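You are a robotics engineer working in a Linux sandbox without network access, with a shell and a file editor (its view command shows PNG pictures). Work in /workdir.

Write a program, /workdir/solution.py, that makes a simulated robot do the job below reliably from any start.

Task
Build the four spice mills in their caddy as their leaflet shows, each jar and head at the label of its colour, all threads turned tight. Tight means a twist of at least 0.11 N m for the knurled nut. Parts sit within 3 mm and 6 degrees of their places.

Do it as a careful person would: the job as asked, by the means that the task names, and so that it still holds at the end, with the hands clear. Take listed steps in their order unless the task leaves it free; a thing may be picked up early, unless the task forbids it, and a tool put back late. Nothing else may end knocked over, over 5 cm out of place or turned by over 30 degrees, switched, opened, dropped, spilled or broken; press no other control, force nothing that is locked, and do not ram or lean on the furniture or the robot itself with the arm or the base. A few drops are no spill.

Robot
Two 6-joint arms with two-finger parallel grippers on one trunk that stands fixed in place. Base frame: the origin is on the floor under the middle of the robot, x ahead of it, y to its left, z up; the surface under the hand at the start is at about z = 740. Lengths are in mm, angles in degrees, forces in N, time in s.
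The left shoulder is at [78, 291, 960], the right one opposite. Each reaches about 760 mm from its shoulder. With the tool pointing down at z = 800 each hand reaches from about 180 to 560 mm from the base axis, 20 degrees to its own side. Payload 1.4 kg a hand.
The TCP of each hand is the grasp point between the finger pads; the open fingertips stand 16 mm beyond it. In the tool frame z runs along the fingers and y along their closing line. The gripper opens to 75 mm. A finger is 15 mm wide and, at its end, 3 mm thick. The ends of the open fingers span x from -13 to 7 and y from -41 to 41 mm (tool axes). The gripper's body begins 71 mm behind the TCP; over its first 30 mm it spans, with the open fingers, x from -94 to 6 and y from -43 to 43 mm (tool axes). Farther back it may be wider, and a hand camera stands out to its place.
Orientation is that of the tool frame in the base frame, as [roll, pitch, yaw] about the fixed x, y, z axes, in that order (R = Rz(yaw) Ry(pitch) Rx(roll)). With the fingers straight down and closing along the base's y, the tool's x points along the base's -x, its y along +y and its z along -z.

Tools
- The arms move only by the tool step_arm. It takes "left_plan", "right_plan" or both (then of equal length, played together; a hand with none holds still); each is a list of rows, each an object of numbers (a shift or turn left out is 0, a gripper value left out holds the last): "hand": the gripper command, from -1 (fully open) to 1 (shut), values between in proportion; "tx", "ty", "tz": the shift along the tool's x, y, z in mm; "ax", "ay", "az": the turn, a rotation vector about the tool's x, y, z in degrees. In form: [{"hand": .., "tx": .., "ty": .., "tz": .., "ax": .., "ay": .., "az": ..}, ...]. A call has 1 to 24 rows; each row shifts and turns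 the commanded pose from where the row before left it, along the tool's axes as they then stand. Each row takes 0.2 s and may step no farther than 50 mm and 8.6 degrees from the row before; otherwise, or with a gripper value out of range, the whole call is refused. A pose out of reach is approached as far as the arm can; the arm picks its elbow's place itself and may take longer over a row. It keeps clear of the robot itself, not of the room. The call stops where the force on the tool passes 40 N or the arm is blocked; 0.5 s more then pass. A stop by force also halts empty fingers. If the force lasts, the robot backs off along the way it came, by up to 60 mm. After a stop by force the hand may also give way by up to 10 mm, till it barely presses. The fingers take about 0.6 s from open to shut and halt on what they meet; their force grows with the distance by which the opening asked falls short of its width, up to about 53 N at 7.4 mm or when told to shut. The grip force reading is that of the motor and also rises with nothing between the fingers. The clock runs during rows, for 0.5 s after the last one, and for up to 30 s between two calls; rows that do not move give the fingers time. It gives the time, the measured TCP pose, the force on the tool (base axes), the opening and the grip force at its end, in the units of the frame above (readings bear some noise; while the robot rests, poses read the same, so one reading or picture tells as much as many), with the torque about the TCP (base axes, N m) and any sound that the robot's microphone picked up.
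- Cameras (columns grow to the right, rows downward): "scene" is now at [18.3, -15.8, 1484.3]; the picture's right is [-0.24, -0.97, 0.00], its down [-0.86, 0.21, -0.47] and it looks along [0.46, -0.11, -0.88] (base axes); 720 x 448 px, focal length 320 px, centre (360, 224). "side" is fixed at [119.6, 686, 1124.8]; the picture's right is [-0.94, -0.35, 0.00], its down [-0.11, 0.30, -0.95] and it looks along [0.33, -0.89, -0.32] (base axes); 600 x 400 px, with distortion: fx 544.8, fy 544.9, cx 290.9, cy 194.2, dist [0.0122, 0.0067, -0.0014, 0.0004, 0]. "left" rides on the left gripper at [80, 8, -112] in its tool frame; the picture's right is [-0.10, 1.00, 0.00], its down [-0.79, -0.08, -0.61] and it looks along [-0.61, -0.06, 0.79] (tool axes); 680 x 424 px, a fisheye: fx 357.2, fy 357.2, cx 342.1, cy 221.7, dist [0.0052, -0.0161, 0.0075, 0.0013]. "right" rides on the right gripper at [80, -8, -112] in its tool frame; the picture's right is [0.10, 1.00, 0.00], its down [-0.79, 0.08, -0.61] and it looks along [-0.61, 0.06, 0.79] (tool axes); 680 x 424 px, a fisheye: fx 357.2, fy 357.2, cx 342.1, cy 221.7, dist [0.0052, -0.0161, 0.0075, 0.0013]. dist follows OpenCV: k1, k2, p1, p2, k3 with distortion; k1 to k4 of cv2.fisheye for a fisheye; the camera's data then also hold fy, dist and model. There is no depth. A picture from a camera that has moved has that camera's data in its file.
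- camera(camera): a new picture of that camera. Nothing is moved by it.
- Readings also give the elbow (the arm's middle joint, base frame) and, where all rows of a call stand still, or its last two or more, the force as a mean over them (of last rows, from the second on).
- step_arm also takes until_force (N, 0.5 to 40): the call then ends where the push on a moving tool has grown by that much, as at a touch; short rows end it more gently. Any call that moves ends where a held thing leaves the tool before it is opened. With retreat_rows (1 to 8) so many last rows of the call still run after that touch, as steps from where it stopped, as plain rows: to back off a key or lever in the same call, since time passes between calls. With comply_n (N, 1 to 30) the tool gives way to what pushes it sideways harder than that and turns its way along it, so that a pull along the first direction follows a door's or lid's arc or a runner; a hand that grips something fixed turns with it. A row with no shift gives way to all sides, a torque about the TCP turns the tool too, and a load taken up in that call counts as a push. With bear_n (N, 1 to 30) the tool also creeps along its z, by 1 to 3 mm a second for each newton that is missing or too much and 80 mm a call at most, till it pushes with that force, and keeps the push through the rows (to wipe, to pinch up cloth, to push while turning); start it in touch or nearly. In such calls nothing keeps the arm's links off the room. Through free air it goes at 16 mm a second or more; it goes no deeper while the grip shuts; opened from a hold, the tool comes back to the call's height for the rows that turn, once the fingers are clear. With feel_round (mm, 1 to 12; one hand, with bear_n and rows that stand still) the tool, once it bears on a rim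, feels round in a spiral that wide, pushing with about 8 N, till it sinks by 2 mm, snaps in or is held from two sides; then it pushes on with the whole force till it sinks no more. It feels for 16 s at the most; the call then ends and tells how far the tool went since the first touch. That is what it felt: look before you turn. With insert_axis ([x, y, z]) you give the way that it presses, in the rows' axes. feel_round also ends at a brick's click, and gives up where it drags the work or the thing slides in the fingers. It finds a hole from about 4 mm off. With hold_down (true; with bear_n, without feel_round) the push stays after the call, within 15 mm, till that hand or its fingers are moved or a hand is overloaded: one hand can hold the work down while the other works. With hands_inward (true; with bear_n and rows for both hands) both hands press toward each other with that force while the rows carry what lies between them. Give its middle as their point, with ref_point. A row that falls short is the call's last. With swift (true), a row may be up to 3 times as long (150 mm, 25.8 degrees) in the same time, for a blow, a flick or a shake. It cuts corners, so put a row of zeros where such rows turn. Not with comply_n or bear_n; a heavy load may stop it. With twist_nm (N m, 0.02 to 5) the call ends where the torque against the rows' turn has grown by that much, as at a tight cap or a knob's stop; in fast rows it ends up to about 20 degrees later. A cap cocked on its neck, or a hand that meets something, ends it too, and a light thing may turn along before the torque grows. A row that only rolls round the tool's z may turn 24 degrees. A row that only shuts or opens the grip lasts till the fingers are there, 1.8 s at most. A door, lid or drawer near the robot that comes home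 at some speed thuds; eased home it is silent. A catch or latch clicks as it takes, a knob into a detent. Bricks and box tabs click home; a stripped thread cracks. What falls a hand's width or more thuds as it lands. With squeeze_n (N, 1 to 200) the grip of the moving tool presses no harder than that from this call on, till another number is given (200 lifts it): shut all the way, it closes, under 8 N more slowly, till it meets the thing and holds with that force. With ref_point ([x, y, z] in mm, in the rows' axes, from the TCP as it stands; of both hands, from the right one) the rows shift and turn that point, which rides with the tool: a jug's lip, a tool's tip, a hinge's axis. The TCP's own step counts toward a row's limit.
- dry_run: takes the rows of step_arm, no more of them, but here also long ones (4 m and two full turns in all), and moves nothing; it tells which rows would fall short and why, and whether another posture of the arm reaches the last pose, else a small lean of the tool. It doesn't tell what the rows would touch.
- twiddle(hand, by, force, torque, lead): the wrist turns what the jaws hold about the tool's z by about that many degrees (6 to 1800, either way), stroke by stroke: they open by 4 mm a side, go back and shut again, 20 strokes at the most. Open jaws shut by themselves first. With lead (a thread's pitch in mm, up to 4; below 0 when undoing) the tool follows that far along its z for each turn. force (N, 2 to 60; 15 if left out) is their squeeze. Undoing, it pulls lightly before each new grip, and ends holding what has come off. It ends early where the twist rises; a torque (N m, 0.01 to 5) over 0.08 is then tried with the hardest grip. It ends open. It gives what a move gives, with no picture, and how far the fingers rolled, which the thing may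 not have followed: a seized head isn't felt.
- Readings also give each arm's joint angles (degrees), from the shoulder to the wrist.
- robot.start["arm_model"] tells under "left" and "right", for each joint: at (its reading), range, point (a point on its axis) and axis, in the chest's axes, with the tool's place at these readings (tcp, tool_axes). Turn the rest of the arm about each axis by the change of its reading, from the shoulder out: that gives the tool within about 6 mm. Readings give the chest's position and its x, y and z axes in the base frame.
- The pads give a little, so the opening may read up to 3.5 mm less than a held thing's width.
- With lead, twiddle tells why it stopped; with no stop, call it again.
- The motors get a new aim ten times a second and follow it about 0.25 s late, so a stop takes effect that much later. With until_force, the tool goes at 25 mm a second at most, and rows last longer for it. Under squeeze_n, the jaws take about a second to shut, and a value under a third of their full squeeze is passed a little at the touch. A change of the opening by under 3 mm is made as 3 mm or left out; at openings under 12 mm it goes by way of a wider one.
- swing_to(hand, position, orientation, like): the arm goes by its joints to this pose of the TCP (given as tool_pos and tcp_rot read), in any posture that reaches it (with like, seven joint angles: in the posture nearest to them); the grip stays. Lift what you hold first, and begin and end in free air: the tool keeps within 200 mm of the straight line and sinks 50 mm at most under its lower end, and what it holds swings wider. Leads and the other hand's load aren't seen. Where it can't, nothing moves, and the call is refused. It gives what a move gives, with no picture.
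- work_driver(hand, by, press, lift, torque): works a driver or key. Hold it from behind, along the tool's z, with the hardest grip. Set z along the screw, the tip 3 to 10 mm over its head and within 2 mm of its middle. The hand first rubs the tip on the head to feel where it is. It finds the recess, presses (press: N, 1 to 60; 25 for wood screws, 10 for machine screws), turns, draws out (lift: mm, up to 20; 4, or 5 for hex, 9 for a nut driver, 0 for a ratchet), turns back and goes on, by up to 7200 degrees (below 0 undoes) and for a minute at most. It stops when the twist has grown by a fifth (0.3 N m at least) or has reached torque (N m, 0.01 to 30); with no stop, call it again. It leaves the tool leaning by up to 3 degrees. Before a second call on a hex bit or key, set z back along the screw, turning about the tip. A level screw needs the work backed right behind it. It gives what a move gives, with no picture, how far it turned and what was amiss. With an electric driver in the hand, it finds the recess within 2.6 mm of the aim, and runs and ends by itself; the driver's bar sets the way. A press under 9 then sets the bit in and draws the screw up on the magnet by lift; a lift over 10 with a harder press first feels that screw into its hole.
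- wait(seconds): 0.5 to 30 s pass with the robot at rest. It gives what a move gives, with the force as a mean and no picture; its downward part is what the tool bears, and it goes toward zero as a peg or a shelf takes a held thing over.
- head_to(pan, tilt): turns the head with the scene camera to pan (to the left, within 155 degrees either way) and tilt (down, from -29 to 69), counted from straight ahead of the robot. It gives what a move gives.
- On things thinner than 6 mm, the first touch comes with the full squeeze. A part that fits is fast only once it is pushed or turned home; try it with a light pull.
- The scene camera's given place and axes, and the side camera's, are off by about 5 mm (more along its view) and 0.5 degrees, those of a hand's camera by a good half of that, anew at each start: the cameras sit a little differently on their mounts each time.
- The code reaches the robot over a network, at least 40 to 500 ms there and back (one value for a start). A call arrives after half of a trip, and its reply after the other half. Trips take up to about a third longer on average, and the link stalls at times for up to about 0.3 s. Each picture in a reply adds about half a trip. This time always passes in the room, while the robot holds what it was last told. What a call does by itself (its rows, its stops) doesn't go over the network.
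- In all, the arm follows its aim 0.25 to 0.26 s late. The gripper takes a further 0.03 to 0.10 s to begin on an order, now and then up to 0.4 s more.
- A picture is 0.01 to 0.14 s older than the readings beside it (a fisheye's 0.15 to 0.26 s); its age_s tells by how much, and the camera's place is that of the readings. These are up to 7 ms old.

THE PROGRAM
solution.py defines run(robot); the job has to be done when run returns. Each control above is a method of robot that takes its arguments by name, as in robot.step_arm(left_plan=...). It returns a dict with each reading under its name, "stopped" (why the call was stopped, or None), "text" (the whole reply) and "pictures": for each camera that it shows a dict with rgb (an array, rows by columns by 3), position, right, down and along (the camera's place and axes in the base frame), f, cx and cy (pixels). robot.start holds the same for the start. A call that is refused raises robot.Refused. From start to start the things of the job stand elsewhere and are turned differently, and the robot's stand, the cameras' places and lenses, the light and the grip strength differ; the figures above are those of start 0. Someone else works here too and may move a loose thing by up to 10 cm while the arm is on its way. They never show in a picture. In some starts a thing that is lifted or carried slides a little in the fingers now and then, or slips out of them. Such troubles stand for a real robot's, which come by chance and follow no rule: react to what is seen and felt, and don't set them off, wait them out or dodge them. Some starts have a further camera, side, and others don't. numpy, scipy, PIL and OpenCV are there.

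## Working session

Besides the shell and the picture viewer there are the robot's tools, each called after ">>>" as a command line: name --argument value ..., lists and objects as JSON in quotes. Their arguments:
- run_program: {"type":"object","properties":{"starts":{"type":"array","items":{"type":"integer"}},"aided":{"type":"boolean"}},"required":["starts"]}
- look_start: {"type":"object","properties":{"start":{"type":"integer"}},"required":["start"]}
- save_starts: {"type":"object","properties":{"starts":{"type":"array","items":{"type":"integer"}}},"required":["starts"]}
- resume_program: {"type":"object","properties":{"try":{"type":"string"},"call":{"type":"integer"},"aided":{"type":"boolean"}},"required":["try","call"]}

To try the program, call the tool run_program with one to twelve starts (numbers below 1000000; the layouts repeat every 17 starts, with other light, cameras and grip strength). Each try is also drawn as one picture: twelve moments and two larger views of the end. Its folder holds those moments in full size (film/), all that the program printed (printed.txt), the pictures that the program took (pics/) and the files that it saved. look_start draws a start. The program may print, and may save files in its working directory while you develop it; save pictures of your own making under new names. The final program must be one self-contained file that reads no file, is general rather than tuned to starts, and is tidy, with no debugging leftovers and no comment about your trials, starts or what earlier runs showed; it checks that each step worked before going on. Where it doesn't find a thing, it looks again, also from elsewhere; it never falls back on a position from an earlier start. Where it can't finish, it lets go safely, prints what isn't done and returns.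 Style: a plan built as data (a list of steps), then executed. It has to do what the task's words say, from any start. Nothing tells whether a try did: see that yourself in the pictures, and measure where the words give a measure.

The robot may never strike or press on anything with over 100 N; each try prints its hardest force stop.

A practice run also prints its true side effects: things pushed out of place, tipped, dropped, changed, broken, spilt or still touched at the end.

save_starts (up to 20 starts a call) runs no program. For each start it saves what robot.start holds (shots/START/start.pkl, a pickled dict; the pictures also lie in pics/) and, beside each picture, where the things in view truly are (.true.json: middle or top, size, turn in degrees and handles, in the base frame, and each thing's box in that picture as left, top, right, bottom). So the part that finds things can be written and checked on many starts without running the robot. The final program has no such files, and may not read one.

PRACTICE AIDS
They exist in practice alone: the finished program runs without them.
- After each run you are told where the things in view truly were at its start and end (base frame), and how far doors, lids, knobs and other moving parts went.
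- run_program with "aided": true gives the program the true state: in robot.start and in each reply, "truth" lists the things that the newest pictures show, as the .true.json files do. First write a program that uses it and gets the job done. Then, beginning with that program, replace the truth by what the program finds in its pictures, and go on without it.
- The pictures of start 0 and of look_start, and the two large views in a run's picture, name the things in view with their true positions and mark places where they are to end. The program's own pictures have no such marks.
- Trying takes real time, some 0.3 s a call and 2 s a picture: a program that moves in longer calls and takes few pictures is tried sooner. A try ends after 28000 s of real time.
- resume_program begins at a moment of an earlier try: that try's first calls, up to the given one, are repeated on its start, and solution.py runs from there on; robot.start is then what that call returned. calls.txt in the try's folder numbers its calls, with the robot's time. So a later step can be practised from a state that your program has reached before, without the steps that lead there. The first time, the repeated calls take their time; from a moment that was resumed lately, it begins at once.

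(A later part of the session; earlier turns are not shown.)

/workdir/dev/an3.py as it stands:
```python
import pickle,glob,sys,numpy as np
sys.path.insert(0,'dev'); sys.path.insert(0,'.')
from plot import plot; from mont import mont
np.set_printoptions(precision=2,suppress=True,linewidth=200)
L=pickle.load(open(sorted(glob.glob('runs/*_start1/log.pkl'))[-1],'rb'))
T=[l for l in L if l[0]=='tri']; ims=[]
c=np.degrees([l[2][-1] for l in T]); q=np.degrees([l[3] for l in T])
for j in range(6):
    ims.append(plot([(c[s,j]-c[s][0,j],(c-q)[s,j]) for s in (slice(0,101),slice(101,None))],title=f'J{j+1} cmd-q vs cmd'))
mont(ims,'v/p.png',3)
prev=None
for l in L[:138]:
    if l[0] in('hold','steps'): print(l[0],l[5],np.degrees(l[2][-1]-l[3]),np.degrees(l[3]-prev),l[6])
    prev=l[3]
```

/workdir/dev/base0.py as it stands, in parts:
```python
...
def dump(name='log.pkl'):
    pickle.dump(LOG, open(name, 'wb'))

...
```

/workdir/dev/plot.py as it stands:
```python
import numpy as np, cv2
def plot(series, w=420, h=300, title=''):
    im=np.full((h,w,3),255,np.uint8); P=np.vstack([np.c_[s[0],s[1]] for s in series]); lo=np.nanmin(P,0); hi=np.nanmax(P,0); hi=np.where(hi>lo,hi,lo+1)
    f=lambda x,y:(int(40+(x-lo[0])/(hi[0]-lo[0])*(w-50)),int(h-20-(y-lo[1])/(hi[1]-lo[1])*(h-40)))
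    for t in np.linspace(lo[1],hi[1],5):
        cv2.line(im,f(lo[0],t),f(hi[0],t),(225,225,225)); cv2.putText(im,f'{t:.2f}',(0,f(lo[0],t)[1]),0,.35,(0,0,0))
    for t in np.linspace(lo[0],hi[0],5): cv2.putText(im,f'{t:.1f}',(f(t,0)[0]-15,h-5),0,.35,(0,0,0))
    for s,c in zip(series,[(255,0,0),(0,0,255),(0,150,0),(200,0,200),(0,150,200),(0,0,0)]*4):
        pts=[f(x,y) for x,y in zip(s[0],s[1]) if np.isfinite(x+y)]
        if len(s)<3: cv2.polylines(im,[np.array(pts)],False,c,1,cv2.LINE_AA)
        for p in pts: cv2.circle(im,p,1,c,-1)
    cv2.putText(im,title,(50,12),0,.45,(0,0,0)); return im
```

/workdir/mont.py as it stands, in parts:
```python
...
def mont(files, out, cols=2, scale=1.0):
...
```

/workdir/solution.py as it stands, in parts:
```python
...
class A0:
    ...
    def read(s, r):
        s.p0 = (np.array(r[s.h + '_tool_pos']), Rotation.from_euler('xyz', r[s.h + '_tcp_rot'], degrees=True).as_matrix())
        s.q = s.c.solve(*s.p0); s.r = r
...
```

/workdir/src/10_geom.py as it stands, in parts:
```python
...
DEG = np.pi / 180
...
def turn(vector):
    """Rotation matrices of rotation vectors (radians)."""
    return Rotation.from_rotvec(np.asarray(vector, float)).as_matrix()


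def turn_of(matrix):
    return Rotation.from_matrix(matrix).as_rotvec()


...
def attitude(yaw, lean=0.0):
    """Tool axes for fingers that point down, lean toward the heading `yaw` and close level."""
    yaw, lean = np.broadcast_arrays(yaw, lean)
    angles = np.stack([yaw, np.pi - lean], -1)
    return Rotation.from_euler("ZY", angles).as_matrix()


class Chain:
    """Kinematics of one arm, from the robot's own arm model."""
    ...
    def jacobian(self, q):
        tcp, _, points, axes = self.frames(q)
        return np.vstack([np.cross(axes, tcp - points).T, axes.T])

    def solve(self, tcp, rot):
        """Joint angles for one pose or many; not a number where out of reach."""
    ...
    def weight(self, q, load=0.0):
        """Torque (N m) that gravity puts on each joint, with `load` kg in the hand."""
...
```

>>> run_program --starts '[1]'

```text
start 1: the program ran to its end; ended at 264 s after 276 calls; force stops 0; side effects: none; picture: runs/007_start1/film.png
truly, at the start (base frame, mm): sea salt mill jar middle [361.0, 144.0, 800.0], turned 45.0 degrees; grinding ring middle [380.0, -309.0, 748.0], turned 94.0 degrees; grinding cone middle [295.0, -306.0, 753.0], turned -55.0 degrees; blue mill head middle [507.0, -446.0, 755.0], turned -69.0 degrees; pink salt mill jar middle [348.0, -35.0, 800.0], turned -69.0 degrees; grinding ring middle [518.0, 128.0, 748.0], turned -19.0 degrees; grinding cone middle [280.0, 99.0, 753.0], turned 15.0 degrees; red mill head middle [339.0, -367.0, 755.0], turned -84.0 degrees; pepper mill jar middle [590.0, 111.0, 800.0], turned -30.0 degrees; grinding ring middle [373.0, -256.0, 748.0], turned 7.0 degrees; grinding cone middle [469.0, 35.0, 753.0], turned -21.0 degrees; black mill head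 middle [354.0, -459.0, 755.0], turned 63.0 degrees; dill seed mill jar middle [338.0, 41.0, 800.0], turned -99.0 degrees; grinding ring middle [329.0, -144.0, 748.0], turned -120.0 degrees; grinding cone middle [274.0, -157.0, 753.0], turned -64.0 degrees; green mill head middle [434.0, -430.0, 755.0], turned -77.0 degrees
truly, at the end (base frame, mm): sea salt mill jar middle [361.0, 144.0, 800.0], turned 45.0 degrees; grinding ring middle [380.0, -309.0, 748.0], turned 94.0 degrees; grinding cone middle [295.0, -306.0, 753.0], turned -55.0 degrees; blue mill head middle [507.0, -446.0, 755.0], turned -69.0 degrees; pink salt mill jar middle [348.0, -35.0, 800.0], turned -69.0 degrees; grinding ring middle [518.0, 128.0, 748.0], turned -19.0 degrees; grinding cone middle [280.0, 99.0, 753.0], turned 15.0 degrees; red mill head middle [339.0, -367.0, 755.0], turned -84.0 degrees; pepper mill jar middle [590.0, 111.0, 800.0], turned -30.0 degrees; grinding ring middle [373.0, -256.0, 748.0], turned 7.0 degrees; grinding cone middle [469.0, 35.0, 753.0], turned -21.0 degrees; black mill head middle [354.0, -459.0, 755.0], turned 63.0 degrees; dill seed mill jar middle [338.0, 41.0, 800.0], turned -99.0 degrees; grinding ring middle [329.0, -144.0, 748.0], turned -120.0 degrees; grinding cone middle [274.0, -157.0, 753.0], turned -64.0 degrees; green mill head middle [434.0, -430.0, 755.0], turned -77.0 degrees
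```

```bash
cd /workdir; python3 dev/an3.py
```

```text
hold 94.7 [0.55 0.97 0.58 1.13 1.02 0.8 ] [-0.01  0.08 -0.05  0.07 -0.02 -0.01] [0.2, -0.8, -0.3]
hold 96.0 [0.51 0.98 0.54 1.16 1.02 0.86] [ 0.04 -0.01  0.04 -0.03  0.01 -0.06] [0.3, -0.7, 0.5]
hold 97.3 [0.51 1.01 0.47 1.2  1.02 0.85] [ 0.01 -0.04  0.07 -0.03 -0.    0.01] [-0.1, -0.1, 0.6]
hold 98.6 [0.46 0.92 0.55 1.08 0.94 0.81] [ 0.04  0.09 -0.08  0.11  0.07  0.04] [-0.6, -0.3, 0.6]
hold 99.8 [0.46 0.92 0.53 1.11 0.94 0.81] [ 0.    0.01  0.02 -0.02  0.    0.  ] [-0.9, 0.2, 0.4]
hold 101.2 [0.46 0.93 0.49 1.13 0.94 0.81] [ 0.   -0.01  0.04 -0.03 -0.    0.  ] [-0.7, -0.3, 0.8]
hold 102.5 [0.46 0.95 0.45 1.16 0.94 0.81] [ 0.   -0.01  0.04 -0.03 -0.    0.  ] [-0.5, 0.0, 0.2]
hold 103.7 [0.47 0.88 0.51 1.07 0.96 0.81] [-0.01  0.07 -0.06  0.09 -0.02 -0.01] [-1.2, 0.3, 0.3]
steps 104.9 [0.73 1.18 0.81 1.16 1.14 0.81] [0.04 0.3  0.3  0.91 0.62 0.81] [1.4, -0.1, 0.9]
steps 105.8 [0.52 1.16 0.76 1.16 0.86 0.69] [0.21 0.02 0.05 0.01 0.28 0.11] [-0.6, 0.5, 0.6]
steps 106.9 [0.63 0.89 1.   1.24 1.03 0.66] [0.19 0.87 0.37 0.92 0.63 0.83] [0.0, -0.8, 1.7]
steps 107.8 [0.64 0.95 0.87 1.18 0.97 0.58] [-0.01 -0.06  0.12  0.06  0.06  0.09] [0.5, -0.2, 1.8]
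steps 108.9 [0.53 1.23 0.83 1.25 0.98 0.82] [0.41 0.32 0.64 0.93 0.79 0.55] [0.8, -0.6, 0.9]
steps 109.8 [0.54 1.23 0.81 1.17 1.   0.84] [-0.02 -0.    0.02  0.08 -0.02 -0.02] [0.0, -0.2, 1.3]
steps 110.9 [0.58 1.17 0.71 1.49 1.06 0.88] [0.56 1.26 1.3  1.68 1.54 1.57] [0.2, -0.1, 0.6]
steps 111.8 [0.36 1.17 0.7  1.37 0.77 0.56] [0.22 0.   0.01 0.13 0.3  0.32] [-0.1, 0.2, 1.2]
steps 113.0 [0.44 1.31 0.69 1.4  0.91 0.82] [0.52 1.06 1.21 1.97 1.46 1.34] [-0.2, -0.6, 0.7]
steps 113.8 [0.46 0.97 0.68 1.25 0.83 0.58] [-0.02  0.34  0.01  0.15  0.07  0.23] [0.4, -0.3, 1.7]
steps 114.9 [0.57 1.12 0.67 1.51 1.09 0.67] [0.48 1.05 1.2  1.74 1.34 1.51] [0.3, -0.9, 1.4]
steps 115.8 [0.53 1.05 0.69 1.34 0.94 0.44] [ 0.05  0.07 -0.01  0.17  0.15  0.23] [-0.6, -0.3, 0.7]
steps 116.9 [-0.28 -1.28 -1.21 -1.41 -1.15 -0.94] [-0.39 -0.06 -0.5  -1.26 -1.1  -1.82] [-0.3, 0.6, -1.1]
steps 117.8 [-0.3  -1.16 -1.27 -0.93 -0.75 -0.5 ] [ 0.02 -0.13  0.07 -0.48 -0.4  -0.43] [-0.6, 0.2, -0.4]
steps 118.9 [-0.51 -1.23 -1.37 -1.28 -1.28 -1.19] [-1.   -2.33 -2.3  -3.65 -2.68 -2.52] [0.7, 0.8, -1.6]
steps 119.8 [-0.46 -1.21 -1.41 -0.83 -0.95 -0.86] [-0.04 -0.02  0.03 -0.45 -0.33 -0.33] [0.9, 0.2, -0.8]
steps 120.9 [-0.54 -1.36 -1.14 -1.03 -1.08 -0.9 ] [-0.52 -1.05 -1.47 -1.79 -1.47 -1.56] [0.5, 1.9, -0.7]
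steps 121.8 [-0.49 -1.26 -1.1  -0.82 -0.97 -0.77] [-0.05 -0.1  -0.04 -0.21 -0.11 -0.14] [0.6, 0.7, -1.5]
steps 122.8 [-0.4  -1.41 -1.23 -1.29 -1.03 -0.95] [-0.69 -1.05 -1.07 -1.54 -1.54 -1.42] [0.1, 0.3, -0.9]
steps 123.7 [-0.4  -1.49 -1.07 -1.24 -0.98 -0.66] [ 0.01  0.08 -0.16 -0.04 -0.05 -0.29] [0.1, 1.1, -0.8]
steps 124.8 [-0.58 -1.38 -1.2  -1.27 -1.06 -0.77] [-0.43 -1.3  -1.07 -1.97 -1.53 -1.49] [-0.1, 0.7, -1.4]
steps 125.7 [-0.6  -1.41 -1.08 -1.27 -1.07 -0.7 ] [ 0.02  0.02 -0.12 -0.    0.02 -0.08] [-0.3, -0.1, -1.6]
steps 126.8 [-0.43 -1.57 -1.02 -1.42 -0.89 -0.63] [-0.77 -1.04 -1.26 -1.86 -1.78 -1.67] [-0.5, 0.8, -0.8]
steps 127.7 [-0.44 -1.56 -0.98 -1.36 -0.8  -0.54] [ 0.01 -0.01 -0.04 -0.05 -0.09 -0.09] [0.1, -0.2, -0.4]
steps 128.8 [-0.47 -1.57 -1.26 -1.2  -1.   -0.86] [-0.26 -0.59 -0.32 -1.16 -0.6  -0.48] [0.2, 0.4, -1.2]
steps 129.7 [-0.41 -1.52 -1.26 -1.04 -0.81 -0.7 ] [-0.06 -0.05  0.   -0.17 -0.19 -0.16] [-0.1, 0.4, -1.4]
steps 130.8 [-0.56 -1.5  -1.25 -1.25 -1.03 -0.73] [-0.16 -0.62 -0.61 -0.79 -0.58 -0.77] [-0.7, 0.0, -1.0]
steps 131.7 [-0.54 -1.54 -1.18 -1.29 -1.02 -0.61] [-0.01  0.04 -0.08  0.04 -0.01 -0.11] [-0.1, 0.5, -1.7]
```

View /workdir/v/p.png

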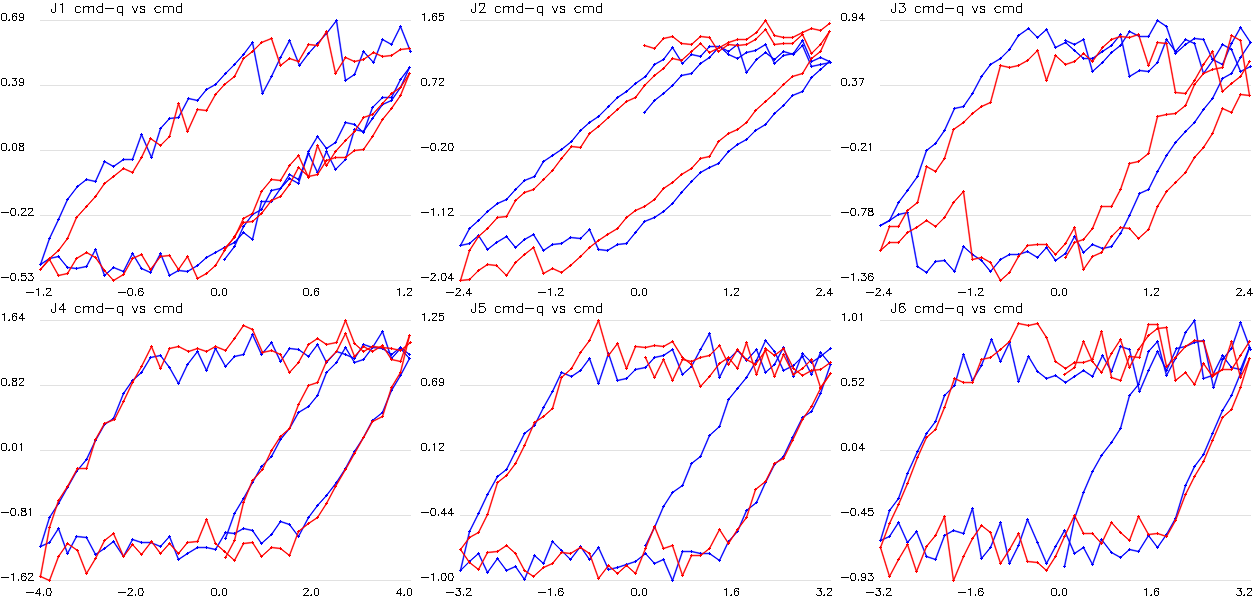

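```bash
cd /workdir
python3 - <<'E'
import pickle,glob,sys,numpy as np
sys.path.insert(0,'dev'); sys.path.insert(0,'.')
from plot import plot; from mont import mont
exec(open('src/10_geom.py').read())
np.set_printoptions(precision=2,suppress=True,linewidth=200)
L=pickle.load(open('runs/007_start1/log.pkl','rb'))
c=Chain(pickle.load(open('shots/1/start.pkl','rb')),'right')
lag=np.degrees([l[2][-1]-l[3] for l in L]); tau=np.array([c.jacobian(l[3]).T@np.r_[np.array(l[6])/1000,l[7]] for l in L])
ims=[plot([(lag[:138,j],tau[:138,j],1),(lag[138:,j],tau[138:,j],1)],title=f'J{j+1} tau vs lag',h=220) for j in range(6)]
mont(ims,'v/p.png',3)
for j in range(6): print(np.polyfit(lag[:,j],tau[:,j],1)*[57.3,1])
E
```

```text
[-16.94   0.  ]
[-12.7    0.05]
[-16.74   0.01]
[-1.83  0.03]
[ 2.44 -0.01]
[-3.3  0. ]
```

```bash
cd /workdir; cat > src/20_arm.py <<'E'


# ---------------------------------------------------------------- cameras

class View:
    """A picture with its lens and the camera's place."""

    def __init__(self, picture, place=None, axes=None):
        self.rgb = picture["rgb"]
        self.focal = np.array([picture["f"], picture.get("fy", picture["f"])])
        self.centre = np.array([picture["cx"], picture["cy"]])
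        self.fisheye = picture["dist"] if picture.get("model") == "fisheye" else None
        given = np.array([picture["right"], picture["down"], picture["along"]]).T
        self.place = np.array(picture["position"]) if place is None else place
        self.axes = Rotation.from_matrix(given).as_matrix() if axes is None else axes

    def bent(self, angle):
        k, square = self.fisheye, angle * angle
        return 1 + square * (k[0] + square * (k[1] + square * (k[2] + square * k[3])))

    def pixels(self, local):
        """Pixels of points given in the camera's axes."""
        if self.fisheye is None:
            return local[..., :2] / np.maximum(local[..., 2:], 1e-6) * self.focal + self.centre
        radius = np.hypot(local[..., 0], local[..., 1]) + 1e-9
        angle = np.arctan2(radius, local[..., 2])
        return local[..., :2] * (angle * self.bent(angle) / radius)[..., None] * self.focal + self.centre

    def project(self, points):
        return self.pixels((np.asarray(points) - self.place) @ self.axes)

    def bearings(self, pixels):
        """Unit rays, in the camera's axes, through pixels."""
        flat = (np.asarray(pixels, float) - self.centre) / self.focal
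        radius = np.linalg.norm(flat, axis=-1, keepdims=True) + 1e-12
        angle = np.arctan(radius) if self.fisheye is None else radius
        for _ in range(0 if self.fisheye is None else 5):
            angle = radius / self.bent(angle)
        return np.concatenate([flat * np.sin(angle) / radius, np.cos(angle)], -1)

    def on_level(self, pixels, height):
        rays = self.bearings(pixels) @ self.axes.T
        return self.place + rays * (height - self.place[2]) / rays[..., 2:]


# ---------------------------------------------------------------- arms

class Trouble(Exception):
    """A step went otherwise than planned."""


class Arm:
    """One arm, steered by where its hand truly is: offsets, sag, play and friction are allowed for."""

    STICK = np.radians([0.45, 1.3, 0.95, 1.25, 0.95, 0.75])
    SAG = np.radians([0.0, 0.06, 0.1, 0.35, 0.35, 0.35])
    PLAY = np.radians([0.18, 0.09, 0.06, 0.08, 0.13, 0.08])
    PLAY_WIDTH = np.radians([0.1, 0.4, 0.4, 0.5, 0.4, 0.3])

    def __init__(self, robot, side):
        self.robot, self.side = robot, side
        self.chain = Chain(robot.start, side)
        self.offsets = np.zeros(6)
        self.ahead, self.behind = self.STICK.copy(), -self.STICK
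        self.read(robot.start)
        self.command = self.q.copy()
        self.aim = self.reading
        camera = View(robot.start["pictures"][side])
        tcp, rot = self.reading
        self.mount = rot.T @ (camera.place - tcp), rot.T @ camera.axes

    def read(self, reply):
        self.reply = reply
        rot = Rotation.from_euler("xyz", reply[self.side + "_tcp_rot"], degrees=True).as_matrix()
        self.reading = np.array(reply[self.side + "_tool_pos"], float), rot
        self.q = self.chain.solve(*self.reading)
        self.width = reply[self.side + "_grip_width"]

    def yielding(self, q, lag):
        """How far the links stand from the motors' readings, apart from the fixed offsets."""
        return self.SAG * self.chain.weight(q) - self.PLAY * np.tanh(lag / self.PLAY_WIDTH)

    def links(self):
        return self.q + self.offsets + self.yielding(self.q, self.command - self.q)

    def pose(self):
        return self.chain.pose(self.links())

    def look(self):
        tcp, rot = self.pose()
        picture = self.robot.camera(camera=self.side)["pictures"][self.side]
        view = View(picture, tcp + rot @ self.mount[0], rot @ self.mount[1])
        view.side, view.width, view.joints = self.side, self.width, self.links() - self.offsets
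        view.tcp, view.tool = tcp, rot
        view.raw = self.q, self.command - self.q  #DEV
        return view

    def send(self, commands, hand=None, **options):
        """Play joint commands as rows of the tool."""
        rows, last = [], self.command
        for command in commands:
            (here, now), (there, then) = self.chain.pose(last), self.chain.pose(command)
            parts = int(max(np.linalg.norm(there - here) / 42, np.linalg.norm(turn_of(now.T @ then)) / DEG / 7.5)) + 1
            for share in np.arange(1, parts + 1) / parts:
                tcp, rot = self.chain.pose(last + (command - last) * share)
                step = np.r_[self.aim[1].T @ (tcp - self.aim[0]), turn_of(self.aim[1].T @ rot) / DEG]
                rows.append(dict(zip(("tx", "ty", "tz", "ax", "ay", "az"), step.tolist())))
                self.aim = tcp, rot
            last = command
        if hand is not None:
            rows[0]["hand"] = float(hand)
        self.command = last
        for first in range(0, len(rows), 24):
            self.read(self.robot.step_arm(**{self.side + "_plan": rows[first:first + 24]}, **options))
            if self.reply["stopped"]:
                raise Trouble(f"the {self.side} arm was stopped: {self.reply['stopped']}")

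    def commands_for(self, path):
        """Motor commands that draw the links along a path of true joint angles."""
        commands, last, lag = [], self.links(), self.command - self.q
        for goal in path:
            moving = np.abs(goal - last) > 0.06 * DEG
            lag = np.where(moving, np.where(goal > last, self.ahead, self.behind), lag)
            last = np.where(moving, goal, last)
            commands.append(last - self.offsets - self.yielding(last, lag) + lag)
        return commands

    def sweep(self, goal, pace=5.0, rest=2, hand=None):
        """Go to true joint angles, all joints together, at `pace` degrees a row."""
        start = self.links()
        count = int(np.abs(goal - start).max() / DEG / pace) + 1
        path = [start + (goal - start) * (i + 1) / count for i in range(count)]
        self.send(self.commands_for(path + [goal] * rest), hand)
E
cat > dev/e4.py <<'E'
import pickle
SURVEY = {
    "right": [(290, -460, 950, -10, -6, 0), (400, -470, 920, 25, 25, 6), (430, -350, 900, -30, 38, -5), (330, -330, 900, 45, 0, 5),
              (400, -260, 900, -55, 5, 0), (260, -200, 970, -15, -10, -8), (430, -180, 920, 5, 22, 8), (380, -120, 910, 70, 10, -6),
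              (400, -60, 930, -40, 8, 0), (440, -20, 950, 15, 38, -6), (300, 0, 960, 45, -5, 8), (380, 80, 950, 0, 10, 0)],
    "left": [(280, 260, 970, -20, -8, 0), (420, 280, 940, -45, 15, 6), (450, 220, 950, 5, 38, -6), (370, 170, 930, 40, 5, 6),
             (270, 110, 970, -10, -10, -8), (430, 110, 930, -10, 20, 0), (380, 60, 930, -85, 8, -6), (450, 20, 940, -30, 40, 8),
             (380, -30, 930, 25, 5, 0), (300, -60, 950, -55, -5, 6), (400, -120, 920, -10, 25, -6)]}
def run(robot):
    arms = {s: Arm(robot, s) for s in ('left', 'right')}
    def park(a):
        s = 1 if a.side == 'left' else -1
        a.sweep(a.chain.solve(np.array([230, 470 * s, 1020.]), attitude(.3 * s)))
    for a in arms.values(): park(a)
    robot.head_to(pan=-14, tilt=55)
    scene = robot.camera(camera='scene')['pictures']['scene']
    V = []
    for side, poses in SURVEY.items():
        a = arms[side]
        for x, y, z, yaw, lean, sway in poses:
            q = a.chain.solve(np.array([x, y, z], float), attitude(yaw * DEG, lean * DEG) @ turn([sway * DEG, 0, 0]))
            a.sweep(q, rest=4)
            V.append(vars(a.look()))
        park(a)
    pickle.dump((V, scene), open('log.pkl', 'wb'))
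E
cat src/10_geom.py src/20_arm.py dev/e4.py > solution.py; python3 - <<'E'
import pickle
exec(open('/workdir/solution.py').read())
np.set_printoptions(precision=0,suppress=True)
d=pickle.load(open(f'/workdir/shots/0/start.pkl','rb'))
for h in SURVEY:
    c=Chain(d,h); last=None; low=1e9
    for x,y,z,yaw,lean,sway in SURVEY[h]:
        q=c.solve(np.array([x, y, z], float), attitude(yaw * DEG, lean * DEG) @ turn([sway * DEG, 0, 0]))
        if last is not None: low=min(c.pose(last+(q-last)*t)[0][2] for t in np.linspace(0,1,10))
        last=q
        print(h,np.degrees(q),round(low),((q>c.limits[:,0]+.08)&(q<c.limits[:,1]-.08)).all())
E
```

```text
right [-30.  16.  94.  75.  92. -20.] 1000000000 True
right [-29.  13. 105.  42.  74. -49.] 920 True
right [ -5.   3. 126.  14. 100.  19.] 900 True
right [  2.   6. 117.  54.  94. -43.] 890 True
right [ 3. 20. 99. 59. 94. 57.] 900 True
right [ 13.   1. 108.  76.  78.  28.] 900 True
right [ 22.  18.  97.  46. 104.  16.] 920 True
right [ 29.  26.  87.  63.  79. -41.] 910 True
right [33. 34. 71. 73. 98. 72.] 910 True
right [38. 20. 94. 29. 98. 18.] 930 True
right [53. 44. 49. 93. 97.  9.] 942 FalseTraceback (most recent call last):
  File "<stdin>", line 11, in <module>
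ValueError: cannot convert float NaN to integer
```

```bash
cd /workdir; sed -i 's/(300, 0, 960, 45, -5, 8), (380, 80, 950, 0, 10, 0)/(290, -30, 940, 45, -2, 8), (370, 70, 940, 10, 20, 0)/; s/(300, -60, 950, -55, -5, 6), (400, -120, 920, -10, 25, -6)/(290, -30, 940, -55, 4, 6), (380, -110, 925, -20, 30, -6)/; s/(380, -30, 930, 25, 5, 0)/(370, 10, 930, 15, 14, 0)/' dev/e4.py; cat src/10_geom.py src/20_arm.py dev/e4.py > solution.py; python3 - <<'E'
import pickle
exec(open('/workdir/solution.py').read())
np.set_printoptions(precision=0,suppress=True)
d=pickle.load(open(f'/workdir/shots/0/start.pkl','rb'))
for h in SURVEY:
    c=Chain(d,h); last=None; low=1e9
    for x,y,z,yaw,lean,sway in SURVEY[h]:
        q=c.solve(np.array([x, y, z], float), attitude(yaw * DEG, lean * DEG) @ turn([sway * DEG, 0, 0]))
        if last is not None: low=min(c.pose(last+(q-last)*t)[0][2] for t in np.linspace(0,1,10))
        last=q
        if h=='left' or y>-40: print(h,np.degrees(q),round(low),((q>c.limits[:,0]+.08)&(q<c.limits[:,1]-.08)).all())
E
```

```text
right [38. 20. 94. 29. 98. 18.] 930 True
right [52. 32. 74. 77. 98.  7.] 930 True
right [ 51.  43.  54.  68. 103.  40.] 937 True
left [ 13.   6. 102.  79.  91.  -7.] 1000000000 True
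left [  1.  20.  88.  64.  75. -44.] 940 True
left [ 18.   7. 109.  30. 109.  19.] 938 True
left [ 17.  13. 102.  58.  91.  57.] 929 True
left [39. 23. 83. 87. 92. 29.] 930 False
left [28. 24. 87. 50. 96. 17.] 930 True
left [ 41.  27.  83.  61.  89. -44.] 929 True
left [33. 21. 96. 23. 84.  3.] 926 True
left [ 43.  33.  72.  67. 102.  57.] 928 True
left [53. 37. 65. 75. 84. -2.] 930 True
left [ 57.  48.  51.  60. 112.  34.] 925 True
```

```bash
cd /workdir; sed -i 's/(270, 110, 970, -10, -10, -8)/(260, 130, 960, -10, -6, -8)/' dev/e4.py; cat src/10_geom.py src/20_arm.py dev/e4.py > solution.py
```

```text
(no output)
```

>>> run_program --starts '[0,3,4,8,9,10,11,12,15]'

```text
start 0: the program ran to its end; ended at 109 s after 55 calls; force stops 0; side effects: none; picture: runs/008_start0/film.png
truly, at the start (base frame, mm): sea salt mill jar middle [302.0, 121.0, 800.0], turned 19.0 degrees; grinding ring middle [317.0, -74.0, 748.0], turned 53.0 degrees; grinding cone middle [381.0, 158.0, 753.0], turned 89.0 degrees; blue mill head middle [507.0, -449.0, 755.0], turned 173.0 degrees; pink salt mill jar middle [440.0, 61.0, 800.0], turned 29.0 degrees; grinding ring middle [293.0, -205.0, 748.0], turned 17.0 degrees; grinding cone middle [387.0, -94.0, 753.0], turned -2.0 degrees; red mill head middle [327.0, -434.0, 755.0], turned -162.0 degrees; pepper mill jar middle [486.0, 155.0, 800.0], turned 94.0 degrees; grinding ring middle [366.0, -200.0, 748.0], turned -107.0 degrees; grinding cone middle [383.0, -154.0, 753.0], turned -85.0 degrees; black mill head middle [300.0, -509.0, 755.0], turned -161.0 degrees; dill seed mill jar middle [315.0, 30.0, 800.0], turned -5.0 degrees; grinding ring middle [351.0, -328.0, 748.0], turned 72.0 degrees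; grinding cone middle [345.0, -263.0, 753.0], turned -92.0 degrees; green mill head middle [433.0, -404.0, 755.0], turned -177.0 degrees
truly, at the end (base frame, mm): sea salt mill jar middle [302.0, 121.0, 800.0], turned 19.0 degrees; grinding ring middle [317.0, -74.0, 748.0], turned 53.0 degrees; grinding cone middle [381.0, 158.0, 753.0], turned 89.0 degrees; blue mill head middle [507.0, -449.0, 755.0], turned 173.0 degrees; pink salt mill jar middle [440.0, 61.0, 800.0], turned 29.0 degrees; grinding ring middle [293.0, -205.0, 748.0], turned 17.0 degrees; grinding cone middle [387.0, -94.0, 753.0], turned -2.0 degrees; red mill head middle [327.0, -434.0, 755.0], turned -162.0 degrees; pepper mill jar middle [486.0, 155.0, 800.0], turned 94.0 degrees; grinding ring middle [366.0, -200.0, 748.0], turned -107.0 degrees; grinding cone middle [383.0, -154.0, 753.0], turned -85.0 degrees; black mill head middle [300.0, -509.0, 755.0], turned -161.0 degrees; dill seed mill jar middle [315.0, 30.0, 800.0], turned -5.0 degrees; grinding ring middle [351.0, -328.0, 748.0], turned 72.0 degrees; grinding cone middle [345.0, -263.0, 753.0], turned -92.0 degrees; green mill head middle [433.0, -404.0, 755.0], turned -177.0 degrees

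start 3: the program ran to its end; ended at 126 s after 55 calls; force stops 0; side effects: none; picture: runs/008_start3/film.png
truly, at the start (base frame, mm): sea salt mill jar middle [422.0, 143.0, 800.0], turned 80.0 degrees; grinding ring middle [620.0, 40.0, 748.0], turned -88.0 degrees; grinding cone middle [408.0, -339.0, 753.0], turned 151.0 degrees; blue mill head middle [715.0, -457.0, 755.0], turned -18.0 degrees; pink salt mill jar middle [537.0, 77.0, 800.0], turned 5.0 degrees; grinding ring middle [687.0, 133.0, 748.0], turned 143.0 degrees; grinding cone middle [372.0, 54.0, 753.0], turned 146.0 degrees; red mill head middle [432.0, -410.0, 755.0], turned 168.0 degrees; pepper mill jar middle [579.0, 164.0, 800.0], turned -89.0 degrees; grinding ring middle [413.0, -262.0, 748.0], turned 3.0 degrees; grinding cone middle [453.0, -345.0, 753.0], turned -119.0 degrees; black mill head middle [393.0, -509.0, 755.0], turned 12.0 degrees; dill seed mill jar middle [434.0, 60.0, 800.0], turned -81.0 degrees; grinding ring middle [626.0, -413.0, 748.0], turned -48.0 degrees; grinding cone middle [415.0, -21.0, 753.0], turned 178.0 degrees; green mill head middle [521.0, -400.0, 755.0], turned -157.0 degrees
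truly, at the end (base frame, mm): sea salt mill jar middle [422.0, 143.0, 800.0], turned 80.0 degrees; grinding ring middle [620.0, 40.0, 748.0], turned -88.0 degrees; grinding cone middle [408.0, -339.0, 753.0], turned 151.0 degrees; blue mill head middle [715.0, -457.0, 755.0], turned -18.0 degrees; pink salt mill jar middle [537.0, 77.0, 800.0], turned 5.0 degrees; grinding ring middle [687.0, 133.0, 748.0], turned 143.0 degrees; grinding cone middle [372.0, 54.0, 753.0], turned 146.0 degrees; red mill head middle [432.0, -410.0, 755.0], turned 168.0 degrees; pepper mill jar middle [579.0, 164.0, 800.0], turned -89.0 degrees; grinding ring middle [413.0, -262.0, 748.0], turned 3.0 degrees; grinding cone middle [453.0, -345.0, 753.0], turned -119.0 degrees; black mill head middle [393.0, -509.0, 755.0], turned 12.0 degrees; dill seed mill jar middle [434.0, 60.0, 800.0], turned -81.0 degrees; grinding ring middle [626.0, -413.0, 748.0], turned -48.0 degrees; grinding cone middle [415.0, -21.0, 753.0], turned 178.0 degrees; green mill head middle [521.0, -400.0, 755.0], turned -157.0 degrees

start 4: the program ran to its end; ended at 129 s after 55 calls; force stops 0; side effects: none; picture: runs/008_start4/film.png
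truly, at the start (base frame, mm): sea salt mill jar middle [316.0, 284.0, 800.0], turned -82.0 degrees; grinding ring middle [385.0, 291.0, 748.0], turned -137.0 degrees; grinding cone middle [248.0, 294.0, 753.0], turned -148.0 degrees; blue mill head middle [478.0, -317.0, 755.0], turned 157.0 degrees; pink salt mill jar middle [436.0, 175.0, 800.0], turned -95.0 degrees; grinding ring middle [268.0, -96.0, 748.0], turned -115.0 degrees; grinding cone middle [236.0, 245.0, 753.0], turned 98.0 degrees; red mill head middle [307.0, -225.0, 755.0], turned -88.0 degrees; pepper mill jar middle [519.0, 289.0, 800.0], turned -60.0 degrees; grinding ring middle [288.0, -14.0, 748.0], turned 128.0 degrees; grinding cone middle [317.0, 93.0, 753.0], turned -103.0 degrees; black mill head middle [285.0, -323.0, 755.0], turned 49.0 degrees; dill seed mill jar middle [297.0, 195.0, 800.0], turned -72.0 degrees; grinding ring middle [338.0, -105.0, 748.0], turned -84.0 degrees; grinding cone middle [335.0, -158.0, 753.0], turned 166.0 degrees; green mill head middle [390.0, -293.0, 755.0], turned -109.0 degrees
truly, at the end (base frame, mm): sea salt mill jar middle [316.0, 284.0, 800.0], turned -82.0 degrees; grinding ring middle [385.0, 291.0, 748.0], turned -137.0 degrees; grinding cone middle [248.0, 294.0, 753.0], turned -148.0 degrees; blue mill head middle [478.0, -317.0, 755.0], turned 157.0 degrees; pink salt mill jar middle [436.0, 175.0, 800.0], turned -95.0 degrees; grinding ring middle [268.0, -96.0, 748.0], turned -115.0 degrees; grinding cone middle [236.0, 245.0, 753.0], turned 98.0 degrees; red mill head middle [307.0, -225.0, 755.0], turned -88.0 degrees; pepper mill jar middle [519.0, 289.0, 800.0], turned -60.0 degrees; grinding ring middle [288.0, -14.0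, 748.0], turned 128.0 degrees; grinding cone middle [317.0, 93.0, 753.0], turned -103.0 degrees; black mill head middle [285.0, -323.0, 755.0], turned 49.0 degrees; dill seed mill jar middle [297.0, 195.0, 800.0], turned -72.0 degrees; grinding ring middle [338.0, -105.0, 748.0], turned -84.0 degrees; grinding cone middle [335.0, -158.0, 753.0], turned 166.0 degrees; green mill head middle [390.0, -293.0, 755.0], turned -109.0 degrees

start 8: the program ran to its end; ended at 110 s after 55 calls; force stops 0; side effects: none; picture: runs/008_start8/film.png
truly, at the start (base frame, mm): sea salt mill jar middle [302.0, 111.0, 800.0], turned -84.0 degrees; grinding ring middle [321.0, 217.0, 748.0], turned 81.0 degrees; grinding cone middle [431.0, 180.0, 753.0], turned -174.0 degrees; blue mill head middle [480.0, -359.0, 755.0], turned 22.0 degrees; pink salt mill jar middle [446.0, 123.0, 800.0], turned -99.0 degrees; grinding ring middle [248.0, 211.0, 748.0], turned 30.0 degrees; grinding cone middle [327.0, -343.0, 753.0], turned -36.0 degrees; red mill head middle [285.0, -292.0, 755.0], turned -90.0 degrees; pepper mill jar middle [503.0, 203.0, 800.0], turned -77.0 degrees; grinding ring middle [249.0, -150.0, 748.0], turned 178.0 degrees; grinding cone middle [488.0, 38.0, 753.0], turned 105.0 degrees; black mill head middle [256.0, -358.0, 755.0], turned 100.0 degrees; dill seed mill jar middle [294.0, 38.0, 800.0], turned -2.0 degrees; grinding ring middle [320.0, -172.0, 748.0], turned -85.0 degrees; grinding cone middle [293.0, -31.0, 753.0], turned 115.0 degrees; green mill head middle [348.0, -282.0, 755.0], turned 10.0 degrees
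truly, at the end (base frame, mm): sea salt mill jar middle [302.0, 111.0, 800.0], turned -84.0 degrees; grinding ring middle [321.0, 217.0, 748.0], turned 81.0 degrees; grinding cone middle [431.0, 180.0, 753.0], turned -174.0 degrees; blue mill head middle [480.0, -359.0, 755.0], turned 22.0 degrees; pink salt mill jar middle [446.0, 123.0, 800.0], turned -99.0 degrees; grinding ring middle [248.0, 211.0, 748.0], turned 30.0 degrees; grinding cone middle [327.0, -343.0, 753.0], turned -36.0 degrees; red mill head middle [285.0, -292.0, 755.0], turned -90.0 degrees; pepper mill jar middle [503.0, 203.0, 800.0], turned -77.0 degrees; grinding ring middle [249.0, -150.0, 748.0], turned 178.0 degrees; grinding cone middle [488.0, 38.0, 753.0], turned 105.0 degrees; black mill head middle [256.0, -358.0, 755.0], turned 100.0 degrees; dill seed mill jar middle [294.0, 38.0, 800.0], turned -2.0 degrees; grinding ring middle [320.0, -172.0, 748.0], turned -85.0 degrees; grinding cone middle [293.0, -31.0, 753.0], turned 115.0 degrees; green mill head middle [348.0, -282.0, 755.0], turned 10.0 degrees

start 9: the program ran to its end; ended at 113 s after 55 calls; force stops 0; side effects: none; picture: runs/008_start9/film.png
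truly, at the start (base frame, mm): sea salt mill jar middle [399.0, 97.0, 800.0], turned -145.0 degrees; grinding ring middle [365.0, -60.0, 748.0], turned -170.0 degrees; grinding cone middle [287.0, -223.0, 753.0], turned 40.0 degrees; blue mill head middle [562.0, -541.0, 755.0], turned -62.0 degrees; pink salt mill jar middle [475.0, -20.0, 800.0], turned -97.0 degrees; grinding ring middle [380.0, -196.0, 748.0], turned 63.0 degrees; grinding cone middle [298.0, -177.0, 753.0], turned -104.0 degrees; red mill head middle [372.0, -340.0, 755.0], turned -45.0 degrees; pepper mill jar middle [539.0, 73.0, 800.0], turned -33.0 degrees; grinding ring middle [367.0, -257.0, 748.0], turned -99.0 degrees; grinding cone middle [618.0, 35.0, 753.0], turned -105.0 degrees; black mill head middle [346.0, -513.0, 755.0], turned -65.0 degrees; dill seed mill jar middle [303.0, 20.0, 800.0], turned -172.0 degrees; grinding ring middle [305.0, -288.0, 748.0], turned 17.0 degrees; grinding cone middle [390.0, -149.0, 753.0], turned 168.0 degrees; green mill head middle [419.0, -455.0, 755.0], turned -88.0 degrees
truly, at the end (base frame, mm): sea salt mill jar middle [399.0, 97.0, 800.0], turned -145.0 degrees; grinding ring middle [365.0, -60.0, 748.0], turned -170.0 degrees; grinding cone middle [287.0, -223.0, 753.0], turned 40.0 degrees; blue mill head middle [562.0, -541.0, 755.0], turned -62.0 degrees; pink salt mill jar middle [475.0, -20.0, 800.0], turned -97.0 degrees; grinding ring middle [380.0, -196.0, 748.0], turned 63.0 degrees; grinding cone middle [298.0, -177.0, 753.0], turned -104.0 degrees; red mill head middle [372.0, -340.0, 755.0], turned -45.0 degrees; pepper mill jar middle [539.0, 73.0, 800.0], turned -33.0 degrees; grinding ring middle [367.0, -257.0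, 748.0], turned -99.0 degrees; grinding cone middle [618.0, 35.0, 753.0], turned -105.0 degrees; black mill head middle [346.0, -513.0, 755.0], turned -65.0 degrees; dill seed mill jar middle [303.0, 20.0, 800.0], turned -172.0 degrees; grinding ring middle [305.0, -288.0, 748.0], turned 17.0 degrees; grinding cone middle [390.0, -149.0, 753.0], turned 168.0 degrees; green mill head middle [419.0, -455.0, 755.0], turned -88.0 degrees

start 10: the program ran to its end; ended at 113 s after 55 calls; force stops 0; side effects: none; picture: runs/008_start10/film.png
truly, at the start (base frame, mm): sea salt mill jar middle [445.0, 123.0, 800.0], turned 48.0 degrees; grinding ring middle [624.0, 153.0, 748.0], turned -141.0 degrees; grinding cone middle [626.0, 86.0, 753.0], turned -112.0 degrees; blue mill head middle [603.0, -496.0, 755.0], turned 45.0 degrees; pink salt mill jar middle [510.0, 37.0, 800.0], turned 169.0 degrees; grinding ring middle [377.0, -416.0, 748.0], turned 161.0 degrees; grinding cone middle [473.0, -130.0, 753.0], turned 145.0 degrees; red mill head middle [458.0, -411.0, 755.0], turned -92.0 degrees; pepper mill jar middle [710.0, 101.0, 800.0], turned -134.0 degrees; grinding ring middle [608.0, -425.0, 748.0], turned 130.0 degrees; grinding cone middle [412.0, -315.0, 753.0], turned 127.0 degrees; black mill head middle [417.0, -486.0, 755.0], turned 25.0 degrees; dill seed mill jar middle [408.0, 25.0, 800.0], turned 22.0 degrees; grinding ring middle [469.0, -332.0, 748.0], turned -61.0 degrees; grinding cone middle [473.0, -193.0, 753.0], turned 128.0 degrees; green mill head middle [539.0, -389.0, 755.0], turned -90.0 degrees
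truly, at the end (base frame, mm): sea salt mill jar middle [445.0, 123.0, 800.0], turned 48.0 degrees; grinding ring middle [624.0, 153.0, 748.0], turned -141.0 degrees; grinding cone middle [626.0, 86.0, 753.0], turned -112.0 degrees; blue mill head middle [603.0, -496.0, 755.0], turned 45.0 degrees; pink salt mill jar middle [510.0, 37.0, 800.0], turned 169.0 degrees; grinding ring middle [377.0, -416.0, 748.0], turned 161.0 degrees; grinding cone middle [473.0, -130.0, 753.0], turned 145.0 degrees; red mill head middle [458.0, -411.0, 755.0], turned -92.0 degrees; pepper mill jar middle [710.0, 101.0, 800.0], turned -134.0 degrees; grinding ring middle [608.0, -425.0, 748.0], turned 130.0 degrees; grinding cone middle [412.0, -315.0, 753.0], turned 127.0 degrees; black mill head middle [417.0, -486.0, 755.0], turned 25.0 degrees; dill seed mill jar middle [408.0, 25.0, 800.0], turned 22.0 degrees; grinding ring middle [469.0, -332.0, 748.0], turned -61.0 degrees; grinding cone middle [473.0, -193.0, 753.0], turned 128.0 degrees; green mill head middle [539.0, -389.0, 755.0], turned -90.0 degrees

start 11: the program ran to its end; ended at 106 s after 55 calls; force stops 0; side effects: none; picture: runs/008_start11/film.png
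truly, at the start (base frame, mm): sea salt mill jar middle [417.0, 250.0, 800.0], turned -106.0 degrees; grinding ring middle [507.0, 172.0, 748.0], turned -180.0 degrees; grinding cone middle [432.0, -100.0, 753.0], turned -2.0 degrees; blue mill head middle [526.0, -367.0, 755.0], turned -168.0 degrees; pink salt mill jar middle [439.0, 170.0, 800.0], turned -112.0 degrees; grinding ring middle [369.0, -128.0, 748.0], turned 107.0 degrees; grinding cone middle [362.0, 184.0, 753.0], turned -93.0 degrees; red mill head middle [421.0, -297.0, 755.0], turned -142.0 degrees; pepper mill jar middle [517.0, 249.0, 800.0], turned -6.0 degrees; grinding ring middle [314.0, -275.0, 748.0], turned -132.0 degrees; grinding cone middle [316.0, -32.0, 753.0], turned 11.0 degrees; black mill head middle [419.0, -383.0, 755.0], turned -161.0 degrees; dill seed mill jar middle [369.0, 66.0, 800.0], turned -137.0 degrees; grinding ring middle [364.0, -27.0, 748.0], turned -125.0 degrees; grinding cone middle [593.0, -108.0, 753.0], turned 126.0 degrees; green mill head middle [523.0, -290.0, 755.0], turned 162.0 degrees
truly, at the end (base frame, mm): sea salt mill jar middle [417.0, 250.0, 800.0], turned -106.0 degrees; grinding ring middle [507.0, 172.0, 748.0], turned -180.0 degrees; grinding cone middle [432.0, -100.0, 753.0], turned -2.0 degrees; blue mill head middle [526.0, -367.0, 755.0], turned -168.0 degrees; pink salt mill jar middle [439.0, 170.0, 800.0], turned -112.0 degrees; grinding ring middle [369.0, -128.0, 748.0], turned 107.0 degrees; grinding cone middle [362.0, 184.0, 753.0], turned -93.0 degrees; red mill head middle [421.0, -297.0, 755.0], turned -142.0 degrees; pepper mill jar middle [517.0, 249.0, 800.0], turned -6.0 degrees; grinding ring middle [314.0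, -275.0, 748.0], turned -132.0 degrees; grinding cone middle [316.0, -32.0, 753.0], turned 11.0 degrees; black mill head middle [419.0, -383.0, 755.0], turned -161.0 degrees; dill seed mill jar middle [369.0, 66.0, 800.0], turned -137.0 degrees; grinding ring middle [364.0, -27.0, 748.0], turned -125.0 degrees; grinding cone middle [593.0, -108.0, 753.0], turned 126.0 degrees; green mill head middle [523.0, -290.0, 755.0], turned 162.0 degrees

start 12: the program ran to its end; ended at 110 s after 55 calls; force stops 0; side effects: none; picture: runs/008_start12/film.png
truly, at the start (base frame, mm): sea salt mill jar middle [305.0, 87.0, 800.0], turned 48.0 degrees; grinding ring middle [377.0, -95.0, 748.0], turned 147.0 degrees; grinding cone middle [442.0, 90.0, 753.0], turned 20.0 degrees; blue mill head middle [541.0, -514.0, 755.0], turned 88.0 degrees; pink salt mill jar middle [514.0, -23.0, 800.0], turned 91.0 degrees; grinding ring middle [371.0, -163.0, 748.0], turned -93.0 degrees; grinding cone middle [544.0, 33.0, 753.0], turned -47.0 degrees; red mill head middle [313.0, -439.0, 755.0], turned 3.0 degrees; pepper mill jar middle [599.0, 63.0, 800.0], turned 80.0 degrees; grinding ring middle [424.0, -532.0, 748.0], turned -31.0 degrees; grinding cone middle [337.0, -26.0, 753.0], turned 45.0 degrees; black mill head middle [335.0, -528.0, 755.0], turned 6.0 degrees; dill seed mill jar middle [441.0, 5.0, 800.0], turned 8.0 degrees; grinding ring middle [323.0, -271.0, 748.0], turned 170.0 degrees; grinding cone middle [528.0, -459.0, 753.0], turned -152.0 degrees; green mill head middle [452.0, -455.0, 755.0], turned -23.0 degrees
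truly, at the end (base frame, mm): sea salt mill jar middle [305.0, 87.0, 800.0], turned 48.0 degrees; grinding ring middle [377.0, -95.0, 748.0], turned 147.0 degrees; grinding cone middle [442.0, 90.0, 753.0], turned 20.0 degrees; blue mill head middle [541.0, -514.0, 755.0], turned 88.0 degrees; pink salt mill jar middle [514.0, -23.0, 800.0], turned 91.0 degrees; grinding ring middle [371.0, -163.0, 748.0], turned -93.0 degrees; grinding cone middle [544.0, 33.0, 753.0], turned -47.0 degrees; red mill head middle [313.0, -439.0, 755.0], turned 3.0 degrees; pepper mill jar middle [599.0, 63.0, 800.0], turned 80.0 degrees; grinding ring middle [424.0, -532.0, 748.0], turned -31.0 degrees; grinding cone middle [337.0, -26.0, 753.0], turned 45.0 degrees; black mill head middle [335.0, -528.0, 755.0], turned 6.0 degrees; dill seed mill jar middle [441.0, 5.0, 800.0], turned 8.0 degrees; grinding ring middle [323.0, -271.0, 748.0], turned 170.0 degrees; grinding cone middle [528.0, -459.0, 753.0], turned -152.0 degrees; green mill head middle [452.0, -455.0, 755.0], turned -23.0 degrees

start 15: the program ran to its end; ended at 105 s after 55 calls; force stops 0; side effects: none; picture: runs/008_start15/film.png
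truly, at the start (base frame, mm): sea salt mill jar middle [397.0, 169.0, 800.0], turned 98.0 degrees; grinding ring middle [478.0, -117.0, 748.0], turned -130.0 degrees; grinding cone middle [390.0, 7.0, 753.0], turned 38.0 degrees; blue mill head middle [734.0, -407.0, 755.0], turned -47.0 degrees; pink salt mill jar middle [508.0, 85.0, 800.0], turned -102.0 degrees; grinding ring middle [612.0, -328.0, 748.0], turned 115.0 degrees; grinding cone middle [518.0, 148.0, 753.0], turned -170.0 degrees; red mill head middle [431.0, -306.0, 755.0], turned -91.0 degrees; pepper mill jar middle [605.0, 121.0, 800.0], turned -6.0 degrees; grinding ring middle [388.0, -157.0, 748.0], turned -120.0 degrees; grinding cone middle [560.0, 222.0, 753.0], turned 10.0 degrees; black mill head middle [423.0, -413.0, 755.0], turned -111.0 degrees; dill seed mill jar middle [411.0, 72.0, 800.0], turned 77.0 degrees; grinding ring middle [478.0, -222.0, 748.0], turned -117.0 degrees; grinding cone middle [607.0, 61.0, 753.0], turned -26.0 degrees; green mill head middle [582.0, -401.0, 755.0], turned -115.0 degrees
truly, at the end (base frame, mm): sea salt mill jar middle [397.0, 169.0, 800.0], turned 98.0 degrees; grinding ring middle [478.0, -117.0, 748.0], turned -130.0 degrees; grinding cone middle [390.0, 7.0, 753.0], turned 38.0 degrees; blue mill head middle [734.0, -407.0, 755.0], turned -47.0 degrees; pink salt mill jar middle [508.0, 85.0, 800.0], turned -102.0 degrees; grinding ring middle [612.0, -328.0, 748.0], turned 115.0 degrees; grinding cone middle [518.0, 148.0, 753.0], turned -170.0 degrees; red mill head middle [431.0, -306.0, 755.0], turned -91.0 degrees; pepper mill jar middle [605.0, 121.0, 800.0], turned -6.0 degrees; grinding ring middle [388.0, -157.0, 748.0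], turned -120.0 degrees; grinding cone middle [560.0, 222.0, 753.0], turned 10.0 degrees; black mill head middle [423.0, -413.0, 755.0], turned -111.0 degrees; dill seed mill jar middle [411.0, 72.0, 800.0], turned 77.0 degrees; grinding ring middle [478.0, -222.0, 748.0], turned -117.0 degrees; grinding cone middle [607.0, 61.0, 753.0], turned -26.0 degrees; green mill head middle [582.0, -401.0, 755.0], turned -115.0 degrees
```

```bash
cd /workdir; ls runs
```

```text
002_start1
003_start0
004_start0
004_start17
004_start2
005_start1
005_start5
006_start1
007_start1
008_start0
008_start10
008_start11
008_start12
008_start15
008_start3
008_start4
008_start8
008_start9
```

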